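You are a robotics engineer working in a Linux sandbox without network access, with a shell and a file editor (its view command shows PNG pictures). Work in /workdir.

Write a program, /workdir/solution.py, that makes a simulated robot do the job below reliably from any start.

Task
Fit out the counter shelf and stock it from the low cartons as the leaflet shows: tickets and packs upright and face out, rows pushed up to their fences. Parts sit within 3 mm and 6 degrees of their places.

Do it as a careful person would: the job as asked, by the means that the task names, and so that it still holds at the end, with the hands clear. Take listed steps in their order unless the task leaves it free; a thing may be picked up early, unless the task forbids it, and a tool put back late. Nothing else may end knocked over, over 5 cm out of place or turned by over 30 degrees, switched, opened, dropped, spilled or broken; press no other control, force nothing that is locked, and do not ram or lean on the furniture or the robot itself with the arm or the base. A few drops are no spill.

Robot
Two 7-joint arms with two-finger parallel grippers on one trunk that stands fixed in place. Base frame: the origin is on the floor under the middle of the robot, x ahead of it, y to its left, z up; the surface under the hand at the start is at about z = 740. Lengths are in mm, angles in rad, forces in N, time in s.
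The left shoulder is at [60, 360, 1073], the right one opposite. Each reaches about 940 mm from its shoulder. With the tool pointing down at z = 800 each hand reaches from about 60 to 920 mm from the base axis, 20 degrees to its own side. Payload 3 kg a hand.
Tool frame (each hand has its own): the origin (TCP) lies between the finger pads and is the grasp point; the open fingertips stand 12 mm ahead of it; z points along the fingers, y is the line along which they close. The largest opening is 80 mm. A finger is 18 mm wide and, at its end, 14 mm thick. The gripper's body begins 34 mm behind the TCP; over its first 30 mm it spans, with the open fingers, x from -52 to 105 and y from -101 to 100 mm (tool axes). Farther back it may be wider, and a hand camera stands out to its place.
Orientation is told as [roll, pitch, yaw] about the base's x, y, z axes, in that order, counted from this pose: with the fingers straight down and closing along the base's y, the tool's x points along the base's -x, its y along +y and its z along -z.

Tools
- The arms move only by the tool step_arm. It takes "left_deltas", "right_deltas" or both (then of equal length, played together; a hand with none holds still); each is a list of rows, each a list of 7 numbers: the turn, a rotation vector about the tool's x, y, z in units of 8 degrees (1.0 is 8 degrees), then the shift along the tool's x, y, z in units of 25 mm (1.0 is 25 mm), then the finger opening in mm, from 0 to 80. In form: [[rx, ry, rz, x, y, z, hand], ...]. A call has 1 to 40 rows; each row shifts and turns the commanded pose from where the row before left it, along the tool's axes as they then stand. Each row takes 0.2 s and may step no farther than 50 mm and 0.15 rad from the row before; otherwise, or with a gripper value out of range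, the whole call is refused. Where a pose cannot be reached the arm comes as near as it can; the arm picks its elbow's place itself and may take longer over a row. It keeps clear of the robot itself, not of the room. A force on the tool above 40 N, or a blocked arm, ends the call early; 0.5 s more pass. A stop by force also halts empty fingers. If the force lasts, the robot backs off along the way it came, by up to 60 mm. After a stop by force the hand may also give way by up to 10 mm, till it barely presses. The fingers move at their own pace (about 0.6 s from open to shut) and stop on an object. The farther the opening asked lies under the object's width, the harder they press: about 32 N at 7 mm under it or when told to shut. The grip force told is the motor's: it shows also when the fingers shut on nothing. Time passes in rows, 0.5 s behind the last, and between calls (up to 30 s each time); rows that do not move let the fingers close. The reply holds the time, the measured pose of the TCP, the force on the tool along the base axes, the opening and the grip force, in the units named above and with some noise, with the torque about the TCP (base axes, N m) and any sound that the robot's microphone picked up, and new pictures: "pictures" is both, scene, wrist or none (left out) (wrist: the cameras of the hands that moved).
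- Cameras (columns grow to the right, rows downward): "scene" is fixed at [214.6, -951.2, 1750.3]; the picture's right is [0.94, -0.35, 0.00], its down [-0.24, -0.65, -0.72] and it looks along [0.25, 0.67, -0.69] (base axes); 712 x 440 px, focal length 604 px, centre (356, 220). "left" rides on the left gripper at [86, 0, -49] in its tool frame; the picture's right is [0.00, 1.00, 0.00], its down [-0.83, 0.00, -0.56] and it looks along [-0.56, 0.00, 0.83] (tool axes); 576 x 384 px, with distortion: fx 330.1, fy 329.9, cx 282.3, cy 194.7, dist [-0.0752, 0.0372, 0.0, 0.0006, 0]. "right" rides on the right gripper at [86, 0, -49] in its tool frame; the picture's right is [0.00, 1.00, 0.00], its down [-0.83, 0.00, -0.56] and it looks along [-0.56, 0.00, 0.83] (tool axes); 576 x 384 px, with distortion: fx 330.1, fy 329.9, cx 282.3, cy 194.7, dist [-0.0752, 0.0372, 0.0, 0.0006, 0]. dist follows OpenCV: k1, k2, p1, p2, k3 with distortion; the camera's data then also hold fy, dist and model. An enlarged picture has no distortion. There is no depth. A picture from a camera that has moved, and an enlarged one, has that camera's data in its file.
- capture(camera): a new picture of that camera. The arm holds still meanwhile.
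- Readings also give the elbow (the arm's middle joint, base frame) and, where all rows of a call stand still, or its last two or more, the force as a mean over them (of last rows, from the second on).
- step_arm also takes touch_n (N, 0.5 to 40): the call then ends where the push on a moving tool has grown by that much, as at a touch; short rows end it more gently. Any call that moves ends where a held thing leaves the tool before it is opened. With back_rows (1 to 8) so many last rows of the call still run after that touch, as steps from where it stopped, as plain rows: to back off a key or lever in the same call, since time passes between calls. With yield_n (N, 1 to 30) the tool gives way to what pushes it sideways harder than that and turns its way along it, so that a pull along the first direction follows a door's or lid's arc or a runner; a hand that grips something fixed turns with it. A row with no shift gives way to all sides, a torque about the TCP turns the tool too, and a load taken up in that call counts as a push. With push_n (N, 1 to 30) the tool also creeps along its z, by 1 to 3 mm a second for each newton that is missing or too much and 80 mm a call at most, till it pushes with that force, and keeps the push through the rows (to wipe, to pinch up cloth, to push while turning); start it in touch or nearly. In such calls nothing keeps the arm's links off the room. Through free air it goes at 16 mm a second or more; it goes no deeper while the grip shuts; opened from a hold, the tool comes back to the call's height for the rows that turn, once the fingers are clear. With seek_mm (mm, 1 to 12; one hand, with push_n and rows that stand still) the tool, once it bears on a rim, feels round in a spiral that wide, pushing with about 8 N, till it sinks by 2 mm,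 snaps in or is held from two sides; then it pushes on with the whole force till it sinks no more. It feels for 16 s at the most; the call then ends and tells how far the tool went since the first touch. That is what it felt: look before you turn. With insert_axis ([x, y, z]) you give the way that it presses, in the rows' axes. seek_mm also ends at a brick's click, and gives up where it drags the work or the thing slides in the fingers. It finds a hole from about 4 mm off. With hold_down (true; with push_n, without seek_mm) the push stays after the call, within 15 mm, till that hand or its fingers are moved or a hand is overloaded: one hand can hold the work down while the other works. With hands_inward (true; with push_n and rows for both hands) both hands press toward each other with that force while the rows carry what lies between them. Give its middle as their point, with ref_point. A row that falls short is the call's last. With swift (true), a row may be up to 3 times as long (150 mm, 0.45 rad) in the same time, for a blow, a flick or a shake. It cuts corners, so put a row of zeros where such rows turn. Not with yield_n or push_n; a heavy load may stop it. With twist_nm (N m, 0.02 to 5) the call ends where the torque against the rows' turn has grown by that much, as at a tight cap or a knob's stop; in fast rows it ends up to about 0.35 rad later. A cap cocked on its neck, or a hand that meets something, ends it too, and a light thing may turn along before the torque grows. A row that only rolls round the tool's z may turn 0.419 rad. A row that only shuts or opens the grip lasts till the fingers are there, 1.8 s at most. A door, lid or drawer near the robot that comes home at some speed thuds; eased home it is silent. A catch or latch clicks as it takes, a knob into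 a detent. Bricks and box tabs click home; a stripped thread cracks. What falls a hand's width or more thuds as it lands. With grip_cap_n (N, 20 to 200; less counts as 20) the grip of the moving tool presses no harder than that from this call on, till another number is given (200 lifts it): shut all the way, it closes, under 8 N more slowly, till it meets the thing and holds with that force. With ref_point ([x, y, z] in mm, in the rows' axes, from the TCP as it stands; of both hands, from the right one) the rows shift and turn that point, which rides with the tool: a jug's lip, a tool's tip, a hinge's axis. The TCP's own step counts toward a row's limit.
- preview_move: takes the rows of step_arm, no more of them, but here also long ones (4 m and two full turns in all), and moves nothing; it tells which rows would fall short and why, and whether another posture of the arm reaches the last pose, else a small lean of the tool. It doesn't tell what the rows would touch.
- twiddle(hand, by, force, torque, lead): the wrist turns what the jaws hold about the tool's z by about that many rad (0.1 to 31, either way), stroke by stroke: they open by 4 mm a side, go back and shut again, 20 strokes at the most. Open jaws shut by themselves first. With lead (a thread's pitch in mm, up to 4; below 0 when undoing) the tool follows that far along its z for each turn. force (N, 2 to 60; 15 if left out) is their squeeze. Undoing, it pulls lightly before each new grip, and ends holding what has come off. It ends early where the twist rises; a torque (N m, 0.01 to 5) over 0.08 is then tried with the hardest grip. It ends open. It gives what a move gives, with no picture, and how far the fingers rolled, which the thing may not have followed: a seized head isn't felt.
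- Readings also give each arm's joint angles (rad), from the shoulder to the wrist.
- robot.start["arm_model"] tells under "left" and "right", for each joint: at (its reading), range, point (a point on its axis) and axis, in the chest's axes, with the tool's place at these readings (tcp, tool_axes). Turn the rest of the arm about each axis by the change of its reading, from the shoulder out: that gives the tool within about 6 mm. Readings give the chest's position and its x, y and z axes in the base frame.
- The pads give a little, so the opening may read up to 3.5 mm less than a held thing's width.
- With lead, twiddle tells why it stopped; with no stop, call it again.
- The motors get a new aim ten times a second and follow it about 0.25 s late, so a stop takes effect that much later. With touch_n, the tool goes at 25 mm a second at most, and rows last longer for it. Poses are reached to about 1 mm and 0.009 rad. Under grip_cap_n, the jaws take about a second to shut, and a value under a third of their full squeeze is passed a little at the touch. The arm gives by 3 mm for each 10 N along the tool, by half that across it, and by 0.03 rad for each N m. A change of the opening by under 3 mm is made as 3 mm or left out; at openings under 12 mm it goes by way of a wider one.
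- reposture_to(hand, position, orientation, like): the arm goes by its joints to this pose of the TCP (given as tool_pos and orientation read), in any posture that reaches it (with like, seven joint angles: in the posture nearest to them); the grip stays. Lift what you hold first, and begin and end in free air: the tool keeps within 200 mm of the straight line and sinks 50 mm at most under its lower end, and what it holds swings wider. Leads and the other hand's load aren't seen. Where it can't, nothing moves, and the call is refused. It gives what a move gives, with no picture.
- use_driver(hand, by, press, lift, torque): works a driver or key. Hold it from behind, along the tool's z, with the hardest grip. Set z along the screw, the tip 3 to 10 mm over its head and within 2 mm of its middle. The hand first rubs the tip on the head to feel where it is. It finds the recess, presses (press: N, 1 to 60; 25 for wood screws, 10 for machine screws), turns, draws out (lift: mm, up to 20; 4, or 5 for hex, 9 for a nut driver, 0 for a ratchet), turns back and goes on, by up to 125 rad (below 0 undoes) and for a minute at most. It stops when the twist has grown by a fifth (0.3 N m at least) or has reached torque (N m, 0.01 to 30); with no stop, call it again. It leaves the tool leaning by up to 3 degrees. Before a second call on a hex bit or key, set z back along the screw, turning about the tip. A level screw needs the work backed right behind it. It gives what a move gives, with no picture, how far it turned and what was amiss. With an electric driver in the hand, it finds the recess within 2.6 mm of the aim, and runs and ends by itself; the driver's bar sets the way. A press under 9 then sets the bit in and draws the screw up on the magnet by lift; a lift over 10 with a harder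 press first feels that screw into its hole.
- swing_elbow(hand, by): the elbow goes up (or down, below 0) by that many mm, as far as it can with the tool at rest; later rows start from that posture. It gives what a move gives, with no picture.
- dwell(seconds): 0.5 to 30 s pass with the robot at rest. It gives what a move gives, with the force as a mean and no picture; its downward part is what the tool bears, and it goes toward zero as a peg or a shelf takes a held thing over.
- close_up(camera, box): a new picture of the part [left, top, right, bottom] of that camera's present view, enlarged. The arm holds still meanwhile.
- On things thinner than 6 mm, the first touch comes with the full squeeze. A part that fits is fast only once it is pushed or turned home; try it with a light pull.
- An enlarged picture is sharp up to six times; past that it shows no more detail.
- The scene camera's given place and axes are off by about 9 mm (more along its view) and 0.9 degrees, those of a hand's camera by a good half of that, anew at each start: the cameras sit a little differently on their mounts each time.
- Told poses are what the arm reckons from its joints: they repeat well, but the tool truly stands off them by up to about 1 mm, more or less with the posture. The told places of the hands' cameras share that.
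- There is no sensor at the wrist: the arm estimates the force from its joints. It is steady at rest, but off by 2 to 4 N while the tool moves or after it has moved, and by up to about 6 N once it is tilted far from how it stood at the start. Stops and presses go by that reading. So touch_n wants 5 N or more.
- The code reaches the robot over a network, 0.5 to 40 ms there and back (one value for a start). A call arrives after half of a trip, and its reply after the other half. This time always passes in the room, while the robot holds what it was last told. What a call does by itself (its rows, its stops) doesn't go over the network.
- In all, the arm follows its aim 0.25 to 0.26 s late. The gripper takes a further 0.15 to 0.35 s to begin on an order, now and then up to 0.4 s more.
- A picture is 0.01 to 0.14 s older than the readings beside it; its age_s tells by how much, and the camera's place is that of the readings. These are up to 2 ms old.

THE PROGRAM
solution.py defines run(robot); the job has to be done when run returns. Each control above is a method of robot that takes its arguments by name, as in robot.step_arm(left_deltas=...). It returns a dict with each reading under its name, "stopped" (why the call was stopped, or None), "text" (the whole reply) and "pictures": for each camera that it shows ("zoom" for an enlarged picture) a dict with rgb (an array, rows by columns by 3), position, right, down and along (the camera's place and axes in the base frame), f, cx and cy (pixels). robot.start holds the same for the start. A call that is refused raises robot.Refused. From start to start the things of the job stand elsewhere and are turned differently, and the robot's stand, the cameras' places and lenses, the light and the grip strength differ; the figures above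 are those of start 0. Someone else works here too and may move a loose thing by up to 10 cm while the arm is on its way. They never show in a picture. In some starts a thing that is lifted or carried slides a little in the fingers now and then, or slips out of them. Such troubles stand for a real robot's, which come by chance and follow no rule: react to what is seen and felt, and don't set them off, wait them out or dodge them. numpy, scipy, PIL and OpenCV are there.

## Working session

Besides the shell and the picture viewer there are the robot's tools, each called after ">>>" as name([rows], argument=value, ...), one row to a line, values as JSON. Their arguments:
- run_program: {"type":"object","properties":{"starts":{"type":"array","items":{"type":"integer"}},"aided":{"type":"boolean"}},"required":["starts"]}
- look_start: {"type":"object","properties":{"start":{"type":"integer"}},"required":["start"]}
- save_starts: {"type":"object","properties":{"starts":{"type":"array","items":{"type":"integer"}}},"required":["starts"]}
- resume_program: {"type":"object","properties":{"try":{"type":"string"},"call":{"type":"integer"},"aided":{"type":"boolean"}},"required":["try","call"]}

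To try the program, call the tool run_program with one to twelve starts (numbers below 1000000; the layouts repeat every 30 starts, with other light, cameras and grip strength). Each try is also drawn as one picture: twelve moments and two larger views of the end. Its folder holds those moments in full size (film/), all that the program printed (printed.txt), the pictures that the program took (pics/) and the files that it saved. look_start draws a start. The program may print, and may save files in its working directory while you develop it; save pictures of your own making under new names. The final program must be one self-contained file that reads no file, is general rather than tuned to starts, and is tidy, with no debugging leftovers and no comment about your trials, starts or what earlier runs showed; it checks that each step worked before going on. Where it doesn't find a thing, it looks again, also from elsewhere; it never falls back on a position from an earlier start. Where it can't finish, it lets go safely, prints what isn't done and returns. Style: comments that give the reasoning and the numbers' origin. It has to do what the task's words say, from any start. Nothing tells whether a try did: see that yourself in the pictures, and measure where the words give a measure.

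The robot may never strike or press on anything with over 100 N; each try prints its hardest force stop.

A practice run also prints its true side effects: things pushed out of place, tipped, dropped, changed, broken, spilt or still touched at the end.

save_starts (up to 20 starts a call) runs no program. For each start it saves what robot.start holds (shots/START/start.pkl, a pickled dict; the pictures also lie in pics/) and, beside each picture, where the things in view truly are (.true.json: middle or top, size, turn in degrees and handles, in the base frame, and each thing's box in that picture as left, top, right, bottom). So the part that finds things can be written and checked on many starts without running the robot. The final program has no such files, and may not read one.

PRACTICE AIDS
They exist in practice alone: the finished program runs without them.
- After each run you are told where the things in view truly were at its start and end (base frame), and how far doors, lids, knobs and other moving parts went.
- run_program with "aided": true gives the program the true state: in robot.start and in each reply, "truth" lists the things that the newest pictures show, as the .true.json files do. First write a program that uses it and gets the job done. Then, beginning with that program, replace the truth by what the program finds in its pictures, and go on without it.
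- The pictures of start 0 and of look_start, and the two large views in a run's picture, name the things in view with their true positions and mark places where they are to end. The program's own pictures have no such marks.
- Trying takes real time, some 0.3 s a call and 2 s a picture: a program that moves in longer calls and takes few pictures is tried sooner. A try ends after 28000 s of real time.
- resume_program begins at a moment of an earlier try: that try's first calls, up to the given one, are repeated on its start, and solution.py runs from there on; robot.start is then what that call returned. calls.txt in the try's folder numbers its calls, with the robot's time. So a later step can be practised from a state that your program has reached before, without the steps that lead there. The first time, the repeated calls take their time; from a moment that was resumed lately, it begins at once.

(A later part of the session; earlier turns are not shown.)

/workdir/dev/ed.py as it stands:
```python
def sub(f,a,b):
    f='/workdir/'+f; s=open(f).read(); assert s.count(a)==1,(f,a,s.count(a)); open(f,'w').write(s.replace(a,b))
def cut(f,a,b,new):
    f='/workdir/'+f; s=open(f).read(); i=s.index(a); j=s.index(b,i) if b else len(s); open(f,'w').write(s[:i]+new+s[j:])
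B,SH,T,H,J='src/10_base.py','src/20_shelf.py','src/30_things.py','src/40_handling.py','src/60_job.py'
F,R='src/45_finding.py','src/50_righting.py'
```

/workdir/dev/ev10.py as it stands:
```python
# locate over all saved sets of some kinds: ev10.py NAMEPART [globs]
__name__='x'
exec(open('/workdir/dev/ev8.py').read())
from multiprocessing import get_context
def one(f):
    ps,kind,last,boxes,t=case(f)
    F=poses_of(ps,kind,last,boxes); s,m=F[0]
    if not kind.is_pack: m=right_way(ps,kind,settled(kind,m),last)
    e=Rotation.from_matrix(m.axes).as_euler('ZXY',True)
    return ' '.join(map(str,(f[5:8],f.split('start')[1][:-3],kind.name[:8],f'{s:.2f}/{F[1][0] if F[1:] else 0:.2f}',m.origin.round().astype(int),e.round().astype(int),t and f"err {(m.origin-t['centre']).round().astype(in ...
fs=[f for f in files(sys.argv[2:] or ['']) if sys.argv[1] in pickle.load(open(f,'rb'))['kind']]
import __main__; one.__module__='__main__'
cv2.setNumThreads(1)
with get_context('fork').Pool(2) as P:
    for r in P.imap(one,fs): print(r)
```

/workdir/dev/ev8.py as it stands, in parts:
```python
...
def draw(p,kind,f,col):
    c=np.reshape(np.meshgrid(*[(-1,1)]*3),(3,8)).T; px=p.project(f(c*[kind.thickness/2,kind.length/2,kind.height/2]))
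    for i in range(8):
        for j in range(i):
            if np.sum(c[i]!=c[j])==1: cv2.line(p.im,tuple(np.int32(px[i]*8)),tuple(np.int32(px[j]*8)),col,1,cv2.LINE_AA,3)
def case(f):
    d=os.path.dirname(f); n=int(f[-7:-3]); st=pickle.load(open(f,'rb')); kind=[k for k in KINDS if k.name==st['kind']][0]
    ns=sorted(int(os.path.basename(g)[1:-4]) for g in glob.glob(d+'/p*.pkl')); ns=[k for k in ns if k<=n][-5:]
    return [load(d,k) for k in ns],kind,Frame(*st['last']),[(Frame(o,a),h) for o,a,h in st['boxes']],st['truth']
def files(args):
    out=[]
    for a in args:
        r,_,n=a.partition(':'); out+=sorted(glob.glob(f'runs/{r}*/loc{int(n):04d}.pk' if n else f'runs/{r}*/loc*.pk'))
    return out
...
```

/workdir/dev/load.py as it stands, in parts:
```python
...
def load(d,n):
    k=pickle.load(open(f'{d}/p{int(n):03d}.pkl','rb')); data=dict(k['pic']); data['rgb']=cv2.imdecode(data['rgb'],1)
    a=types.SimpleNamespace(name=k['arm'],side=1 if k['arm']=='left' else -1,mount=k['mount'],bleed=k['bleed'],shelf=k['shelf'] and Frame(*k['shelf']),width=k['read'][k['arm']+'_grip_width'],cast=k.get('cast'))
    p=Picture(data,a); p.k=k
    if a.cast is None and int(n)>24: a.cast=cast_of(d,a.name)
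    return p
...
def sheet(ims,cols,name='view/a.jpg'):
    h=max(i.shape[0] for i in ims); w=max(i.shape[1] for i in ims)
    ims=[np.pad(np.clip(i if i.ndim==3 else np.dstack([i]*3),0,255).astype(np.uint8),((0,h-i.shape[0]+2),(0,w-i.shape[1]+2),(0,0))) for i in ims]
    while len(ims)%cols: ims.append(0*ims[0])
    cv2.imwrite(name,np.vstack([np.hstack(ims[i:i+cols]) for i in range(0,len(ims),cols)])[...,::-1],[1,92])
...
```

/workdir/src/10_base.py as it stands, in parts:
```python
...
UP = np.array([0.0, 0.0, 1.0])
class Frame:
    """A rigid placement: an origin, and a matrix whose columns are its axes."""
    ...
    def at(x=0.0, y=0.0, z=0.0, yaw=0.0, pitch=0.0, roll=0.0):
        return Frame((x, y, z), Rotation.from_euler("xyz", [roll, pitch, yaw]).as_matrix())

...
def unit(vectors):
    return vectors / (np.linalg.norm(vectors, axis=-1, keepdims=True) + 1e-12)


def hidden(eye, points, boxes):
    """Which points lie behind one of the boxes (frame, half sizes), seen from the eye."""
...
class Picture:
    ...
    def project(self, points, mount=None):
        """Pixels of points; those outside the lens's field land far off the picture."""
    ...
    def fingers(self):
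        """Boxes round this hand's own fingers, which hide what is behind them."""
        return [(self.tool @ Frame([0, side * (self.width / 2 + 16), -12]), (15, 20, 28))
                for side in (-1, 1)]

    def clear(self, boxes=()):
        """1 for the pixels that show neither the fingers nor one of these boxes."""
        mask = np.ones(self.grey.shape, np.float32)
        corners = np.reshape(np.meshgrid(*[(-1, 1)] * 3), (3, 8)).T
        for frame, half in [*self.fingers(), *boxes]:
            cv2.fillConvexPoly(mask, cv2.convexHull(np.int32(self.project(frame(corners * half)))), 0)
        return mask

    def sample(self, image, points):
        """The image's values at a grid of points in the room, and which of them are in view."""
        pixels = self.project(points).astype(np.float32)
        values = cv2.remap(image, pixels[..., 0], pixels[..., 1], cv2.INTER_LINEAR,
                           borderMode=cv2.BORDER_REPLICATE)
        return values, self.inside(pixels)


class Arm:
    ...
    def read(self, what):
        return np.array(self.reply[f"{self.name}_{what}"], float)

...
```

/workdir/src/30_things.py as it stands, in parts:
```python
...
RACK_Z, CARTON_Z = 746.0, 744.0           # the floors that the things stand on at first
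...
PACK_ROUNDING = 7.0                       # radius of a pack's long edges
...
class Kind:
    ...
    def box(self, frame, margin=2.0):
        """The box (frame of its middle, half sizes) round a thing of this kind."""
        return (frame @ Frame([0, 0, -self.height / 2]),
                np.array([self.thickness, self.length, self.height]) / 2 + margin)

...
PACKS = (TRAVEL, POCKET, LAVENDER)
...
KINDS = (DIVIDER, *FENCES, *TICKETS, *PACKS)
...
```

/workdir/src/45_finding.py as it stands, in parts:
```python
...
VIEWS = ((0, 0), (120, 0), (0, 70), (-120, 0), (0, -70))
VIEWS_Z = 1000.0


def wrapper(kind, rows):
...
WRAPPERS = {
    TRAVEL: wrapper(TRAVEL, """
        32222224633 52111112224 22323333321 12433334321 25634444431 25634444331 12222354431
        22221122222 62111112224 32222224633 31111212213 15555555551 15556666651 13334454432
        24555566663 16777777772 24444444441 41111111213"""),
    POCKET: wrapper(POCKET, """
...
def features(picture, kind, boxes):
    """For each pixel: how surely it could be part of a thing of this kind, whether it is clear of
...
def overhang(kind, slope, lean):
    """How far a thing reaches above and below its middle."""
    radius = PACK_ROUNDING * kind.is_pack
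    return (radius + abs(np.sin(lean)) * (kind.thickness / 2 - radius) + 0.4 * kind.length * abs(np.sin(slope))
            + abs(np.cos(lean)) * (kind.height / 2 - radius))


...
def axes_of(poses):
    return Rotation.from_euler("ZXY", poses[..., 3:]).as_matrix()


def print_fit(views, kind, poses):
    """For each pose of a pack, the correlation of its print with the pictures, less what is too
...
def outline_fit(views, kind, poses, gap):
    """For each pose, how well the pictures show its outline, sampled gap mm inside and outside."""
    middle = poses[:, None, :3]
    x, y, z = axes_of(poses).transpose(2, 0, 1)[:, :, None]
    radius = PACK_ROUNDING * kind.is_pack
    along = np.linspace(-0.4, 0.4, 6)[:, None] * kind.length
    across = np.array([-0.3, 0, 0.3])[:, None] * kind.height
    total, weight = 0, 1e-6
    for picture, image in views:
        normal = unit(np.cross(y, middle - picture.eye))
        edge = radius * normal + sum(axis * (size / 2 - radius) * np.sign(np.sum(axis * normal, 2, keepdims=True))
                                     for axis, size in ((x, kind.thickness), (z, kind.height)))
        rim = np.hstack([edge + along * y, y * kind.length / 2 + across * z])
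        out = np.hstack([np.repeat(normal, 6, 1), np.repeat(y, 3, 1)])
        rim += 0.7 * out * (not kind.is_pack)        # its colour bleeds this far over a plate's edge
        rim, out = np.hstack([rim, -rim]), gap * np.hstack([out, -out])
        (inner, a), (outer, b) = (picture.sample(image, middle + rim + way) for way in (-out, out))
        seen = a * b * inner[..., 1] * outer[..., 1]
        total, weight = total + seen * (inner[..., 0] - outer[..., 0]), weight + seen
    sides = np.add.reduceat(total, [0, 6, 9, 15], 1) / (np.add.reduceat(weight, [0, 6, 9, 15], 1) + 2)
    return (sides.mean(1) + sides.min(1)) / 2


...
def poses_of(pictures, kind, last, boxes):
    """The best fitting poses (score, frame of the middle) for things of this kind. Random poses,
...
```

View /workdir/view/a.jpg

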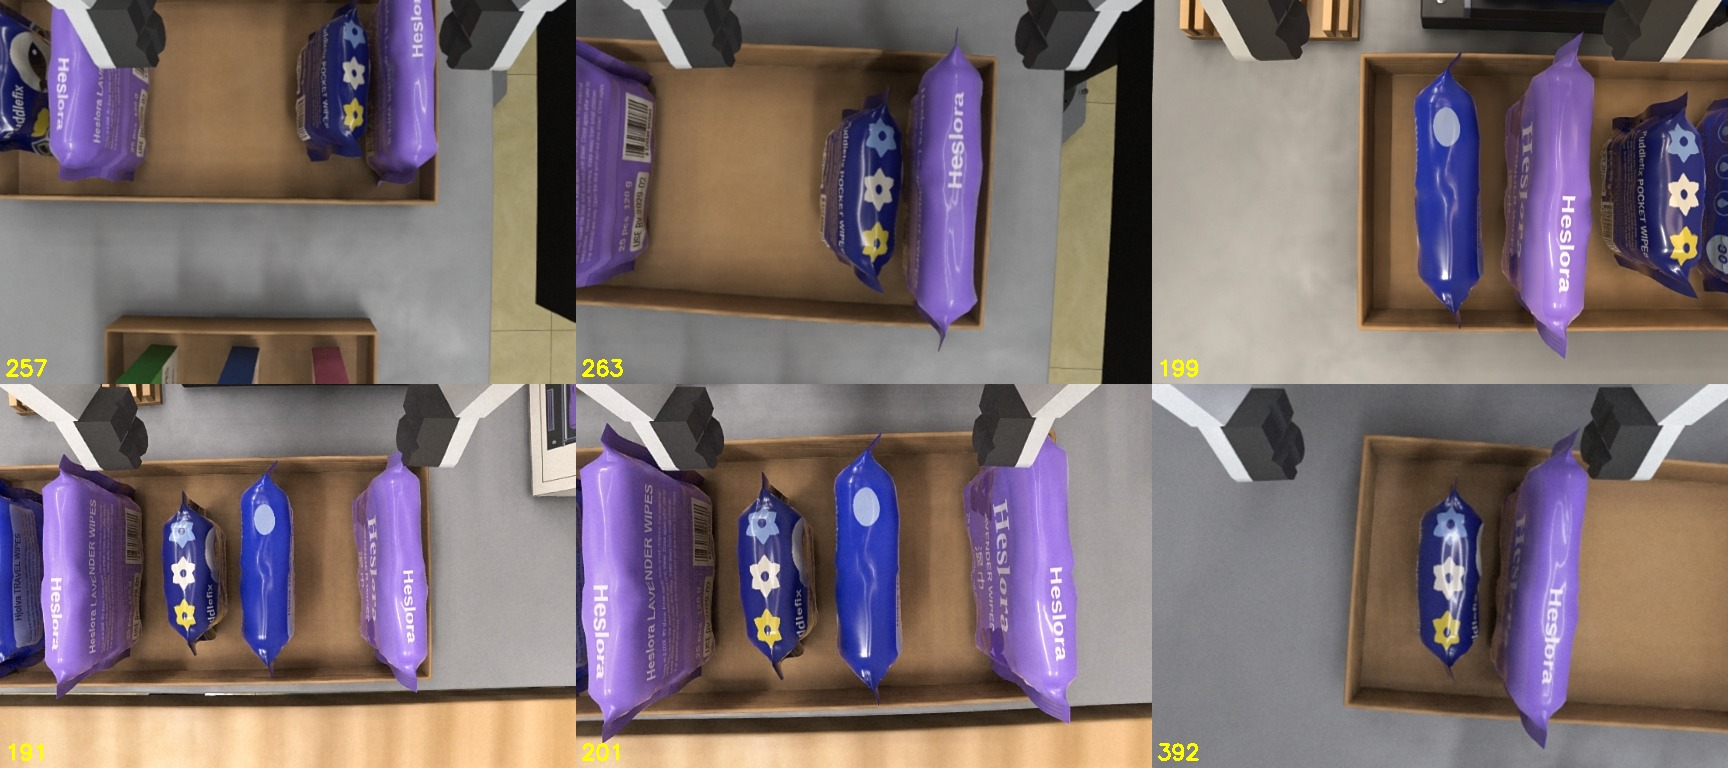

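```bash
cd /workdir && grep -l "left the tool\|slipped out" runs/*/log.txt | while read f; do echo $f $(grep -m3 "left the tool" $f | cut -c1-60 | tr '\n' '|'); done
```

```text
runs/009_start4/log.txt #157 t213.6 r n7 [440.0, -130.2, 833.2] [0.0, -0.002, 1.5|
runs/010_start4/log.txt #14 t222.3 r n5 [441.0, -131.6, 880.2] [0.002, -0.003, 1.|
runs/012_start4/log.txt #7 t221.4 l n2 [388.5, 331.5, 843.2] [0.003, 0.0, -1.323]| #38 t269.0 l n2 [450.0, 343.3, 823.0] [-0.005, 0.002, -1.| #69 t317.2 l n2 [511.6, 357.5, 821.4] [-0.001, 0.002, -1.|
runs/015_start16/log.txt #105 t203.2 l n8 [343.1, 200.1, 872.2] [0.002, -0.005, -1|TROUBLE the left arm was stopped: stopped in row 3 (left han|
runs/017_start11/log.txt #240 t427.3 l n10 [642.9, 59.3, 925.3] [0.005, -0.003, -1|TROUBLE the left arm was stopped: stopped in row 3 (left han|
runs/017_start62/log.txt #52 t94.8 l n16 [436.8, 266.8, 886.2] [-0.002, -0.002, -1|TROUBLE the left arm was stopped: stopped in row 3 (left han| #457 t832.2 l n29 [613.9, 464.9, 948.4] [0.0, -0.007, 1.3|
runs/020_start11/log.txt
runs/021_start4/log.txt #365 t685.0 l n4 [355.0, -326.7, 894.3] [0.002, 0.0, -1.5|
runs/024_start66/log.txt
runs/024_start67/log.txt #490 t946.1 r n4 [533.7, -231.0, 884.1] [-0.002, 0.0, -1.|
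runs/024_start68/log.txt #339 t660.7 l n8 [379.7, 121.4, 862.8] [0.005, -0.004, -1|
runs/024_start69/log.txt
runs/024_start70/log.txt
runs/024_start71/log.txt #390 t797.2 l n4 [714.2, 507.6, 905.2] [0.003, 0.002, -1.|
runs/024_start72/log.txt
runs/024_start73/log.txt #268 t554.7 l n3 [401.2, 282.9, 864.4] [0.002, -0.002, -1| #527 t979.8 l n5 [519.8, 488.9, 909.0] [-0.004, 0.003, -1|
runs/024_start74/log.txt
runs/024_start75/log.txt
runs/046_start66/log.txt #638 t1303.1 r n25 [330.4, 132.2, 802.1] [-0.089, 0.002, |
runs/046_start69/log.txt #41 t84.5 l n3 [462.9, 169.6, 857.7] [-0.035, -0.002, -1.| #469 t886.3 l n12 [515.1, 114.8, 862.6] [-0.004, -0.002, | #512 t967.7 l n12 [509.6, 99.8, 863.5] [-0.001, -0.004, -|
runs/047_start73/log.txt #88 t169.9 l n12 [621.6, 206.3, 869.4] [-0.002, -0.002, 0|
runs/048_start77/log.txt #234 t449.1 r n3 [445.3, 71.5, 861.7] [0.007, -0.004, 1.5|
runs/049_start83/log.txt #42 t89.7 l n12 [483.8, 163.7, 868.0] [-0.009, 0.003, -1.|
```

```bash
cd /workdir && grep -h "SURVEY.*pack" runs/049*/log.txt | cut -c1-100 | head -24; python3 dev/ev10.py pack; python3 dev/ev8.py 049_start80:261 >/dev/null
```

```text
SURVEY travel pack True [ 531.97 -389.7   776.  ] [186.97   7.3    0.  ]
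SURVEY travel pack True [466.17 308.12 776.  ] [-0.83  0.12  0.  ]
SURVEY travel pack True [ 347.16 -395.43  776.  ] [2.16 1.57 0.  ]
SURVEY pocket pack True [ 470.25 -392.07  777.  ] [  66.25 -700.07    0.  ]
SURVEY pocket pack True [403.64 307.56 777.  ] [-0.36 -0.44  0.  ]
SURVEY pocket pack True [590.73 305.93 777.  ] [-2.27 -0.07  0.  ]
SURVEY lavender pack True [528.02 306.68 787.  ] [-1.98 -0.32  0.  ]
SURVEY lavender pack True [ 408.31 -393.95  787.  ] [  67.31 -702.95    0.  ]
SURVEY lavender pack True [341.51 308.13 787.  ] [ 0.51 -0.87  0.  ]
SURVEY lavender pack True [ 593.48 -388.07  787.  ] [  63.48 -695.07    0.  ]
SURVEY travel pack True [ 437.53 -221.26  776.  ] [0.53 0.74 0.  ]
SURVEY travel pack True [ 622.04 -218.75  776.  ] [185.04   3.25   0.  ]
SURVEY travel pack True [516.98 453.3  776.  ] [-1.02  1.3   0.  ]
SURVEY pocket pack True [ 561.39 -220.12  777.  ] [ 105.39 -664.12    0.  ]
SURVEY pocket pack True [455.7  443.83 777.  ] [-0.3  -0.17  0.  ]
SURVEY pocket pack True [641.2  469.16 777.  ] [-1.8   0.16  0.  ]
SURVEY pocket pack False [ 435.87 -193.31  777.  ] [ -20.13 -637.31    0.  ]
SURVEY lavender pack True [ 498.99 -221.23  787.  ] [ 104.99 -656.23    0.  ]
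SURVEY lavender pack True [394.01 435.38 787.  ] [0.01 0.38 0.  ]
SURVEY lavender pack True [578.97 460.71 787.  ] [-2.03  0.71  0.  ]
SURVEY lavender pack True [ 685.3  -218.35  787.  ] [ 104.3  -678.35    0.  ]
SURVEY travel pack True [ 567.41 -259.27  776.  ] [189.41   3.73   0.  ]
SURVEY travel pack True [598.17 447.47 776.  ] [-1.83  2.47  0.  ]
SURVEY travel pack True [ 381.88 -261.54  776.  ] [3.88 1.46 0.  ]
049 80/loc0261 pocket p 0.58/0.42 [369 309 773] [2 0 7] err [-13  -1  -6] y-1 t22
049 80/loc0278 pocket p 0.56/0.32 [375 309 773] [ 2  0 -5] err [-7 -1 -6] y-1 t22
049 81/loc0197 travel p 0.67/0.10 [ 453 -222  772] [ 1  0 -5] err [ 1 -1 -4] y3 t0
049 81/loc0214 travel p 0.68/0.05 [ 452 -222  772] [ 1  0 -2] err [ 0 -1 -4] y3 t0
049 82/loc0199 travel p 0.71/0.16 [ 550 -258  773] [-1  2  6] None
049 82/loc0216 travel p 0.69/0.00 [ 551 -259  771] [-1  0  1] None
049 83/loc0264 travel p 0.75/0.07 [ 451 -309  772] [ 4  1 -1] err [-1  1 -4] y5 t0
049 83/loc0349 pocket p 0.68/0.43 [526 407 773] [11  0  5] err [-1 -2 -4] y10 t0
049 83/loc0390 pocket p 0.72/0.41 [703 444 773] [16  0  7] err [-2 -2 -4] y14 t0
049 83/loc0407 pocket p 0.69/0.40 [703 444 772] [16  0  5] err [-2 -2 -5] y14 t0
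```

```bash
cd /workdir && cat > dev/ev11.py <<'E'
__name__='x'
exec(open('/workdir/dev/ev8.py').read())
ims=[]
for f in files(sys.argv[1:]):
    ps,kind,last,boxes,t=case(f)
    s,m=poses_of(ps,kind,last,boxes)[0]
    e=Rotation.from_matrix(m.axes).as_euler('ZXY')
    views=[(p,cv2.GaussianBlur(features(p,kind,boxes),(0,0),3)) for p in ps]
    for L in np.radians(np.arange(-40,41,10)):
        P=np.array([[m.origin[0]+dx,m.origin[1],CARTON_Z+overhang(kind,0,L)+dz,e[0],0,L] for dx in np.arange(-25,25.) for dz in (0,-2,-4)])
        a,b=print_fit(views,kind,P),outline_fit(views,kind,P,3)
        print(round(np.degrees(L)),[(P[i::3][(a+b)[i::3].argmax(),0].round().item(),a[i::3][(a+b)[i::3].argmax()].round(2).item(),b[i::3][(a+b)[i::3].argmax()].round(2).item()) for i in range(3)])
    for p in ps:
        p.im=np.uint8(p.rgb*(0.6+0.4*p.clear(boxes)[...,None])); draw(p,kind,m,(255,0,0))
        if t: draw(p,kind,Frame.at(*t['centre'],0,-np.radians(t['tilt'])),(0,255,0))
        ims.append(p.im[::-1,::-1])
sheet(ims,3)
E
python3 dev/ev11.py 049_start80:261; ls dev/ev5.py dev/ev6.py; head -c 1800 dev/ev6.py
```

```text
-40 [(349.0, -0.02, 0.03999999910593033), (349.0, -0.03, 0.03999999910593033), (348.0, -0.02, 0.029999999329447746)]
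-30 [(388.0, 0.02, 0.019999999552965164), (388.0, 0.03, 0.019999999552965164), (388.0, 0.02, 0.019999999552965164)]
-20 [(382.0, 0.21, 0.03999999910593033), (383.0, 0.25, 0.03999999910593033), (383.0, 0.27, 0.03999999910593033)]
-10 [(378.0, 0.32, 0.05999999865889549), (378.0, 0.38, 0.05999999865889549), (378.0, 0.41, 0.05999999865889549)]
0 [(373.0, 0.44, 0.05999999865889549), (373.0, 0.47, 0.07000000029802322), (373.0, 0.49, 0.07000000029802322)]
10 [(367.0, 0.44, 0.07999999821186066), (367.0, 0.47, 0.07999999821186066), (367.0, 0.49, 0.07999999821186066)]
20 [(362.0, 0.41, 0.05999999865889549), (362.0, 0.45, 0.05999999865889549), (362.0, 0.46, 0.07000000029802322)]
30 [(357.0, 0.35, 0.05000000074505806), (357.0, 0.37, 0.05000000074505806), (357.0, 0.37, 0.05000000074505806)]
40 [(351.0, 0.29, 0.029999999329447746), (351.0, 0.27, 0.029999999329447746), (351.0, 0.25, 0.029999999329447746)]
dev/ev5.py
dev/ev6.py
exec(open('/workdir/dev/load.py').read())
import time
NM={'divider':'lane','long fence':'long','short fence':'short'}
for d in sorted(glob.glob('runs/02[14]_*'))[int(sys.argv[1])::2]:
    for f in sorted(glob.glob(d+'/p*.pkl'))[10:13]:
        p=load(d,f[-7:-4])
        if p.eye[2]>1090: break
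    out=[]; t0=time.time()
    for kind,n in zip(KINDS,(4,2,1,1,1,1)):
        S=sightings(p,kind,(p.arm.shelf@Frame([-135,0,0])).at_height(RACK_Z+kind.height),(110,230),0.15,n+2)
        T=[t['centre'] for t in p.k['truth'] if t['name'].startswith(NM.get(kind.name,kind.name.split()[0]))]
        out.append(' '.join(f"{100*s:.0f}"+('' if any(np.linalg.norm((c-fr.origin)[:2])<8 for c in T) else 'x') for s,fr in S[:n+1]))
    print(d[-2:],' | '.join(out),round(time.time()-t0))
```

View /workdir/view/a.jpg

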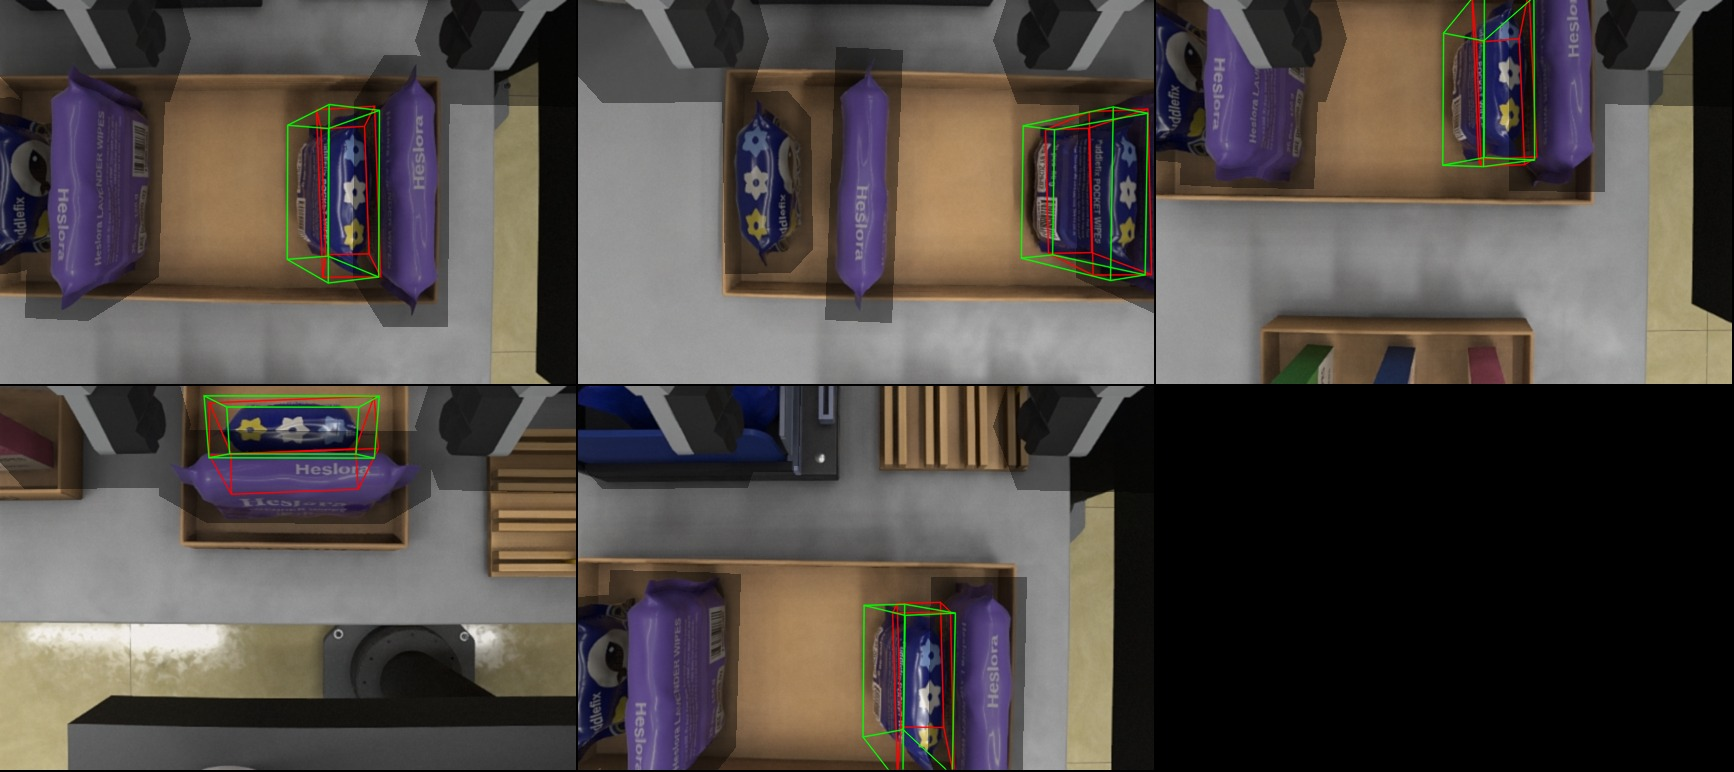

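```bash
cd /workdir && ls runs/*/state*.pk | wc -l; cat dev/ev5.py | head -40; grep -l "state" dev/*.py
```

```text
57
exec(open('/workdir/dev/load.py').read())
import time
CASES=[('020_start11',204),('024_start66',330),('024_start67',130),('024_start68',68),('024_start71',106),('024_start69',508),('024_start70',75),('024_start73',36),('024_start71',390),('024_start72',447),('024_start73',527),('024_start67',425),('024_start71',578),('024_start74',503)]
NM={'divider':'lane','long fence':'long','short fence':'short'}
def draw(p,kind,f,col):
    c=np.reshape(np.meshgrid(*[(-1,1)]*3),(3,8)).T; px=p.project(f(c*[kind.thickness/2,kind.length/2,kind.height/2]))
    for i in range(8):
        for j in range(i):
            if np.sum(c[i]!=c[j])==1: cv2.line(p.im,tuple(np.int32(px[i]*8)),tuple(np.int32(px[j]*8)),col,1,cv2.LINE_AA,3)
if __name__=='__main__':
  ims=[]
  for d,n in [CASES[int(i)] for i in sys.argv[1:]] or CASES:
    d='runs/'+d; st=pickle.load(open(f'{d}/state{n}.pk','rb')); kind=[k for k in KINDS if k.name==st['kind']][0]
    ps=[load(d,n+k) for k in (8,10,12,14,16)]
    t0=time.time(); F=poses_of(ps,kind,0,[[k for k in KINDS if k.name==nm][0].box(ps[0].arm.shelf@Frame(o,a)) for nm,o,a in st['placed']]); dt=time.time()-t0
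    T={tuple(t['centre']):t for p in ps for t in p.k['truth'] if t['name'].startswith(NM.get(kind.name,kind.name.split()[0]))}
    print(d,n,kind.name,round(dt,1))
    p=ps[0]; p.im=p.rgb.astype(np.uint8)
    for (s,f),col in zip(F[:3],((255,0,0),(0,255,0),(0,255,255))):
        t=min(T.values(),key=lambda t:np.linalg.norm(t['centre']-f.origin)) if T else None
        print('   ',round(s,2),f.origin.round(),Rotation.from_matrix(f.axes).as_euler('ZXY',True).round(),t and ((f.origin-t['centre']).round(1),t['yaw']+90,t['tilt']))
        draw(p,kind,f,col)
    ims.append(p.im[::-1,::-1])
  sheet(ims,3)
dev/ev5.py
```

```bash
cd /workdir && cat > /tmp/conv.py <<'E'
exec(open('/workdir/dev/load.py').read())
import os
for f in sorted(glob.glob('runs/*/state*.pk')):
    d=os.path.dirname(f); n=int(f.split('state')[1][:-3]); st=pickle.load(open(f,'rb')); kind=[k for k in KINDS if k.name==st['kind']][0]
    if not kind.is_pack: continue
    try: ps=[load(d,n+k) for k in (8,10,12,14,16)]
    except Exception as e: print(f,'no'); continue
    T={tuple(t['centre']):t for p in ps for t in p.k['truth'] if any(t['name'].startswith(k.name.split()[0]) for k in PACKS)}
    c=ps[0].eye
    C=[t for t in T.values() if t['name'].startswith(kind.name.split()[0]) and np.linalg.norm((t['centre']-c)[:2])<90]
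    if not C: continue
    t=min(C,key=lambda t:np.linalg.norm((t['centre']-c)[:2]))
    boxes=[]
    for o in T.values():
        if o is t or o['tilt']>5: continue
        k=[k for k in PACKS if o['name'].startswith(k.name.split()[0])][0]
        boxes.append(k.box(Frame.at(*(o['centre']+k.height/2*UP),np.radians(o['yaw']+90))))
    pickle.dump(dict(kind=kind.name,last=(np.array([c[0],c[1],890]),Frame.at(yaw=np.radians(t['yaw']+90) if t['tilt']<80 else 0).axes),boxes=[(b.origin,b.axes,h) for b,h in boxes],truth=t),open(f'{d}/loc{n+16:04d}.pk','wb'))
    print(f[5:],t['tilt'],len(boxes),end='; ')
E
python3 /tmp/conv.py; echo; python3 dev/ev10.py pack 021 024
```

```text
024_start66/state330.pk 44 5; runs/024_start66/state524.pk no
runs/024_start66/state538.pk no
runs/024_start66/state552.pk no
runs/024_start69/state318.pk no
runs/024_start69/state332.pk no
runs/024_start69/state346.pk no
runs/024_start70/state418.pk no
runs/024_start70/state432.pk no
runs/024_start70/state520.pk no
runs/024_start70/state534.pk no
runs/024_start70/state548.pk no
024_start71/state390.pk 32 5; 024_start71/state648.pk 0 4; runs/024_start72/state349.pk no
runs/024_start72/state363.pk no
runs/024_start72/state377.pk no
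runs/024_start72/state433.pk no
024_start72/state447.pk 90 5; 024_start73/state527.pk 46 8; runs/024_start74/state305.pk no
runs/024_start74/state319.pk no
runs/024_start74/state333.pk no
runs/024_start75/state461.pk no
runs/024_start75/state475.pk no
runs/024_start75/state489.pk no
runs/024_start75/state545.pk no
runs/024_start75/state559.pk no
runs/024_start75/state573.pk no

024 66/loc0346 travel p 0.84/0.00 [ 309 -277  774] [ -6   0 -30] err [-3 -1 -1] y-4 t44
024 71/loc0406 travel p 0.77/0.36 [698 504 774] [ 11  -1 -28] err [ 2  0 -3] y14 t32
024 71/loc0664 lavender 0.47/0.37 [645  20 795] [ -1   0 -15] err [-18  -1 -16] y0 t0
024 72/loc0463 pocket p 1.02/0.36 [583 406 758] [15 -1 90] err [ 1  1 -3] y15 t90
024 73/loc0543 pocket p 0.50/0.50 [486 557 758] [-120    0   88] err [-14  64 -17] y-4 t46
```

```bash
cd /workdir && rm runs/024_start71/loc0664.pk && python3 - <<'E'
exec(open('dev/ed.py').read())
sub(F,'''    radius = PACK_ROUNDING * kind.is_pack
    along = np.linspace(-0.4, 0.4, 6)[:, None] * kind.length
''','''    radius = RR * kind.thickness * kind.is_pack
    along = np.linspace(-1, 1, 6)[:, None] * kind.length * (0.25 if kind.is_pack else 0.4)
''')
sub(F,"    return (sides.mean(1) + sides.min(1)) / 2\n","    return sides @ [WW, 0.1, WW, 0.1] if kind.is_pack else (sides.mean(1) + sides.min(1)) / 2\n")
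sub(F,"VIEWS_Z = 1000.0\n","VIEWS_Z = 1000.0\nimport os; RR=float(os.environ.get('RR',.4)); WW=float(os.environ.get('WW',.6))\n")
E
for o in "0.2 0.6" "0.4 0.6" "0.4 1.2"; do set -- $o; echo == $o; RR=$1 WW=$2 python3 dev/ev10.py pack 024 049_start80 049_start81:197 049_start83:349 049_start83:390; done; python3 dev/ev11.py 024_start73:543 024_start66:346 >/dev/null
```

```text
== 0.2 0.6
024 66/loc0346 travel p 1.07/0.00 [ 314 -276  774] [ -5   1 -39] err [ 2  0 -1] y-4 t44
024 71/loc0406 travel p 0.88/0.39 [694 503 773] [ 13   0 -20] err [-2 -1 -4] y14 t32
024 72/loc0463 pocket p 1.15/0.31 [583 406 757] [16  0 89] err [ 1  1 -4] y15 t90
024 73/loc0543 pocket p 0.57/0.55 [485 558 760] [-121    0   91] err [-15  65 -15] y-4 t46
049 80/loc0261 pocket p 0.86/0.50 [365 309 774] [ 1  0 13] err [-17  -1  -5] y-1 t22
049 80/loc0278 pocket p 0.92/0.39 [372 308 772] [1 0 0] err [-10  -2  -7] y-1 t22
049 81/loc0197 travel p 1.22/0.46 [ 454 -221  772] [ 2  0 -6] err [ 2  0 -4] y3 t0
049 83/loc0349 pocket p 1.07/0.53 [526 407 772] [9 0 4] err [-1 -2 -5] y10 t0
049 83/loc0390 pocket p 1.09/0.55 [705 445 772] [15  0  2] err [ 0 -1 -5] y14 t0
== 0.4 0.6
024 66/loc0346 travel p 1.30/0.00 [ 309 -276  773] [ -5   0 -30] err [-3  0 -2] y-4 t44
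024 71/loc0406 travel p 0.93/0.00 [694 503 773] [ 13   0 -20] err [-2 -1 -4] y14 t32
024 72/loc0463 pocket p 1.23/0.34 [583 406 758] [16 -1 89] err [ 1  1 -3] y15 t90
024 73/loc0543 pocket p 0.56/0.55 [485 558 764] [-121    0   92] err [-15  65 -11] y-4 t46
049 80/loc0261 pocket p 0.84/0.53 [367 309 776] [ 1 -2 11] err [-15  -1  -3] y-1 t22
049 80/loc0278 pocket p 0.93/0.36 [372 308 774] [ 0 -1  0] err [-10  -2  -5] y-1 t22
049 81/loc0197 travel p 1.25/0.47 [ 453 -221  773] [ 2  0 -5] err [ 1  0 -3] y3 t0
049 83/loc0349 pocket p 1.12/0.48 [528 407 773] [10  0  3] err [ 1 -2 -4] y10 t0
049 83/loc0390 pocket p 1.13/0.56 [705 445 773] [16  0  2] err [ 0 -1 -4] y14 t0
== 0.4 1.2
024 66/loc0346 travel p 1.92/1.07 [ 310 -276  773] [ -5   0 -30] err [-2  0 -2] y-4 t44
024 71/loc0406 travel p 1.25/0.00 [694 505 773] [ 15   0 -21] err [-2  1 -4] y14 t32
024 72/loc0463 pocket p 1.68/0.62 [583 406 757] [16 -1 89] err [ 1  1 -4] y15 t90
024 73/loc0543 pocket p 0.96/0.90 [498 491 774] [  8   0 -21] err [-2 -2 -1] y-4 t46
049 80/loc0261 pocket p 1.20/0.73 [367 308 777] [ 0 -1 10] err [-15  -2  -2] y-1 t22
049 80/loc0278 pocket p 1.48/0.00 [372 308 772] [0 0 0] err [-10  -2  -7] y-1 t22
049 81/loc0197 travel p 2.04/1.09 [ 453 -220  772] [ 2  0 -6] err [ 1  1 -4] y3 t0
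049 83/loc0349 pocket p 1.73/0.00 [528 408 772] [11  0  3] err [ 1 -1 -5] y10 t0
049 83/loc0390 pocket p 1.69/0.93 [705 445 773] [16  0  2] err [ 0 -1 -4] y14 t0
```

View /workdir/view/a.jpg

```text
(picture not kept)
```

```bash
cd /workdir && cat dev/mkprint.py | head -30; cat > dev/harvest3.py <<'E'
exec(open('/workdir/dev/load.py').read())
rng=np.random.default_rng(0)
def kind_of(t): return next((k for k in PACKS if t['name'].startswith(k.name.split()[0]+' wipes')),None)
rows=[]
for d in sorted(glob.glob('runs/024*')+glob.glob('runs/03[0-9]*')+glob.glob('runs/04[89]*')):
    for f in sorted(glob.glob(d+'/p*.pkl')):
        k=pickle.load(open(f,'rb'))
        if not k['truth'] or not k['shelf']: continue
        n=int(f.split('/p')[-1][:-4])
        if n<25: continue
        eye=np.array(k['pic']['position']); al=np.array(k['pic']['along'])
        for t in k['truth']:
            kd=kind_of(t)
            if kd:
                v=t['centre']-eye; r=np.linalg.norm(v)
                if r<330 and v@al/r>0.8: rows.append((d,n,kd.name,t['tilt'],t['yaw'],tuple(t['centre'])))
pickle.dump(rows,open('dev/rows.pk','wb'))
import collections
print(collections.Counter((r[2],r[3]>3) for r in rows))
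for k,v in collections.Counter((r[0][5:],r[2][:4],r[3],r[4],tuple(map(int,r[5]))) for r in rows if r[3]>3).items():
    if v>2: print(k,v)
print(t)
E
python3 dev/harvest3.py
```

```text
exec(open('/workdir/dev/load.py').read())
S=pickle.load(open('dev/skins2.pk','rb'))
for kind,nm in zip(PACKS,('TRAVEL','POCKET','LAVENDER')):
    v=S[kind.name]; f=np.clip((v[...,1]+8)/(v[...,2]+8),0.25,1.15); L=len(f)
    f=np.pad(f,((0,0),(15,15)),constant_values=.95); f=gaussian_filter(f,3.5,mode=('wrap','nearest'))
    rows=2*round(L/20); cols=int(kind.length/10)-2
    ys=(np.arange(cols)-(cols-1)/2)*10
    g=map_coordinates(f,np.meshgrid(np.arange(rows)*L/rows,ys+kind.length/2+15,indexing='ij'),order=1)
    words=[''.join(str(int(round((x-.25)/.9*9))) for x in r) for r in g]
    import textwrap
    lines=textwrap.wrap(' '.join(words),92)
    print(f'    {nm}: wrapper({nm}, """\n        '+'\n        '.join(lines)+'"""),')
Counter({('lavender pack', False): 484, ('pocket pack', False): 414, ('travel pack', False): 351, ('travel pack', True): 57, ('pocket pack', True): 49})
('024_start66', 'trav', 44, -94.0, (312, -276, 775)) 23
('024_start71', 'trav', 32, -76.0, (696, 504, 777)) 20
('024_start71', 'trav', 90, -77.0, (678, 499, 762)) 10
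('024_start72', 'pock', 90, -75.0, (582, 405, 761)) 12
('024_start73', 'pock', 46, -94.0, (500, 493, 775)) 9
('024_start73', 'pock', 90, -93.0, (480, 494, 761)) 14
('049_start80', 'pock', 22, -91.0, (382, 310, 779)) 14
{'name': 'travel wipes pack', 'centre': [620.0, 179.0, 800.0], 'size': [130.0, 36.0, 64.0], 'yaw': -90.0, 'tilt': 0, 'foot_top_z': [768.0, 832.0]}
```

```bash
cd /workdir && cat > dev/shape.py <<'E'
exec(open('/workdir/dev/load.py').read())
rng=np.random.default_rng(0)
def kind_of(t): return next((k for k in PACKS if t['name'].startswith(k.name.split()[0]+' wipes')),None)
rows=pickle.load(open('dev/rows.pk','rb'))
def data(kind,N=70):
    R=[r for r in rows if r[2]==kind.name]; up=[r for r in R if r[3]<=3 and r[5][2]<790]
    R=[r for r in R if r[3]>3][::2]+[up[i] for i in rng.permutation(len(up))[:N]]
    out=[]
    for d,n,_,tilt,yaw,c in R:
        try: p=load(d,n)
        except Exception: continue
        f=Frame.at(*c,np.radians(yaw+90),np.radians(tilt)*(1 if '72' in d else -1))
        bx=[kind_of(t).box(Frame.at(*(t['centre']+kind_of(t).height/2*UP),np.radians(t['yaw']+90)),0) for t in p.k['truth'] if kind_of(t) and tuple(t['centre'])!=c and t['tilt']<4]
        if tilt<4: bx+=[(f@Frame([s*63,0,10]),(16,60,43)) for s in (-1,1)]*0
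        rgb=cv2.GaussianBlur(p.rgb,(0,0),2)/np.float32(p.arm.cast)
        out.append((p,f,[*bx,*p.fingers()],np.dstack([rgb,np.clip((rgb[...,1]+8)/(rgb[...,2]+8),.25,1.3)]),tilt))
    return out
def surf(a,b,n,z0,ys,count=90):
    turn=np.linspace(-np.pi,np.pi,721); half=np.array([a,1,b]); ring=np.transpose([np.sin(turn),0*turn,np.cos(turn)])
    ring/=np.linalg.norm(ring/half,n,axis=1)[:,None]; arc=np.cumsum(np.linalg.norm(np.diff(ring,axis=0),axis=1))
    ring=ring[np.searchsorted(arc,np.arange(count)*arc[-1]/count)]
    nr=unit(np.sign(ring)*abs(ring/half)**(n-1)/half)
    return ring[:,None]+np.outer(ys,[0,1,0])+z0*UP,nr[:,None]
def tex(D,P,Nn):
    S=0;W=1e-6;Q=0
    for p,f,bx,im,tilt in D:
        X=f(P); v,ok=p.sample(im,X); w=ok*np.maximum(np.sum(unit(p.eye-X)*(Nn@f.axes.T),2)-.3,0)*~hidden(p.eye,X.reshape(-1,3),bx).reshape(ok.shape)
        S=S+w[...,None]*v; W=W+w; Q=Q+w*v[...,3]**2
    M=S/W[...,None]; var=(Q-W*M[...,3]**2).sum()/W.sum(); tot=Q.sum()/W.sum()-(S[...,3].sum()/W.sum())**2
    return M,W,var/tot
if __name__=='__main__':
  ims=[]
  for kind in PACKS:
    D=data(kind); ys=np.arange(-.3*kind.length,.3*kind.length,3)
    x0=np.array([kind.thickness/2,kind.height/2,3,0])
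    r=minimize(lambda x:tex(D,*surf(*x,ys))[2],x0,method='Nelder-Mead',options=dict(initial_simplex=x0+np.eye(5,4)*[-2,-2,-.5,-2],maxfev=70))
    print(kind.name,len(D),tex(D,*surf(*x0,ys))[2],r.x,r.fun,flush=True)
    for x in (x0,r.x): ims.append(cv2.resize(tex(D,*surf(*x,np.arange(-kind.length/2,kind.length/2),180))[0][...,:3],None,fx=2,fy=2))
  sheet(ims,6)
E
time python3 dev/shape.py
```

```text
travel pack 99 0.279552683231839 [16.62 30.31  3.63 -1.64] 0.2474362671468643
pocket pack 95 0.2863801714726258 [15.24 30.67  3.64 -0.47] 0.22918946264813828
lavender pack 70 0.3484323080536087 [  2.71  67.33   6.39 -29.92] 0.18596397149557853
real	0m52.652s
user	0m51.190s
sys	0m1.420s
```

View /workdir/view/a.jpg

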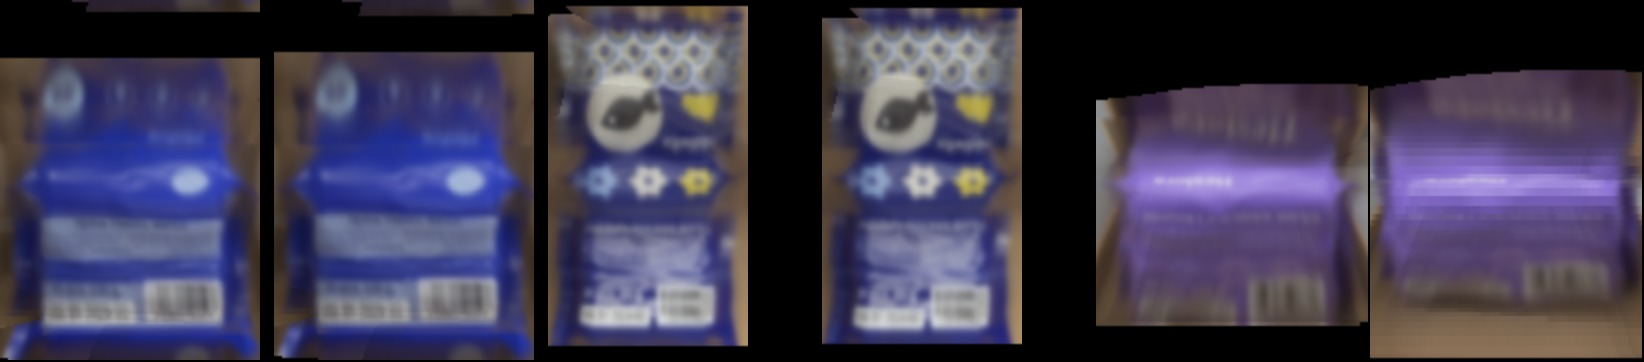

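```bash
cd /workdir && cat > /tmp/a.py <<'E'
__name__='x'
exec(open('/workdir/dev/ev8.py').read())
ims=[]
for f in files(['024_start73:543','049_start80:261']):
    ps,kind,last,boxes,t=case(f)
    views=[(p,cv2.GaussianBlur(features(p,kind,boxes),(0,0),3)) for p in ps]
    P=np.array([[*t['centre'],np.radians(t['yaw']+90),0,-np.radians(t['tilt'])]])
    print(print_fit(views,kind,P),outline_fit(views,kind,P,3),[print_fit([v],kind,P) for v in views],ps[0].arm.cast)
    pts,nr,pl=WRAPPERS[kind]; F=Frame(P[0,:3],axes_of(P[0]))
    for p,im in views[:2]:
        c=np.int32(p.project(F.origin)); sl=np.s_[max(c[1]-90,0):c[1]+90,max(c[0]-80,0):c[0]+80]
        m=np.zeros(p.grey.shape,np.float32)
        for x,n,v in zip(F(pts),nr@F.axes.T,pl):
            if unit(p.eye-x)@n>.5: cv2.circle(m,tuple(np.int32(p.project(x))),6,v*200,-1)
        ims+=[p.rgb[sl],im[sl][...,0]*255,im[sl][...,2]*200,m[sl]]
sheet(ims,8)
E
python3 /tmp/a.py
```

```text
[-0.11] [0.11] [array([-0.08]), array([-0.07]), array([-0.61]), array([-0.16]), array([-0.28])] [1.09 1.   0.97]
[0.19] [0.06] [array([-0.18]), array([-0.04]), array([0.09]), array([0.11]), array([-0.22])] [1.03 1.   0.99]
```

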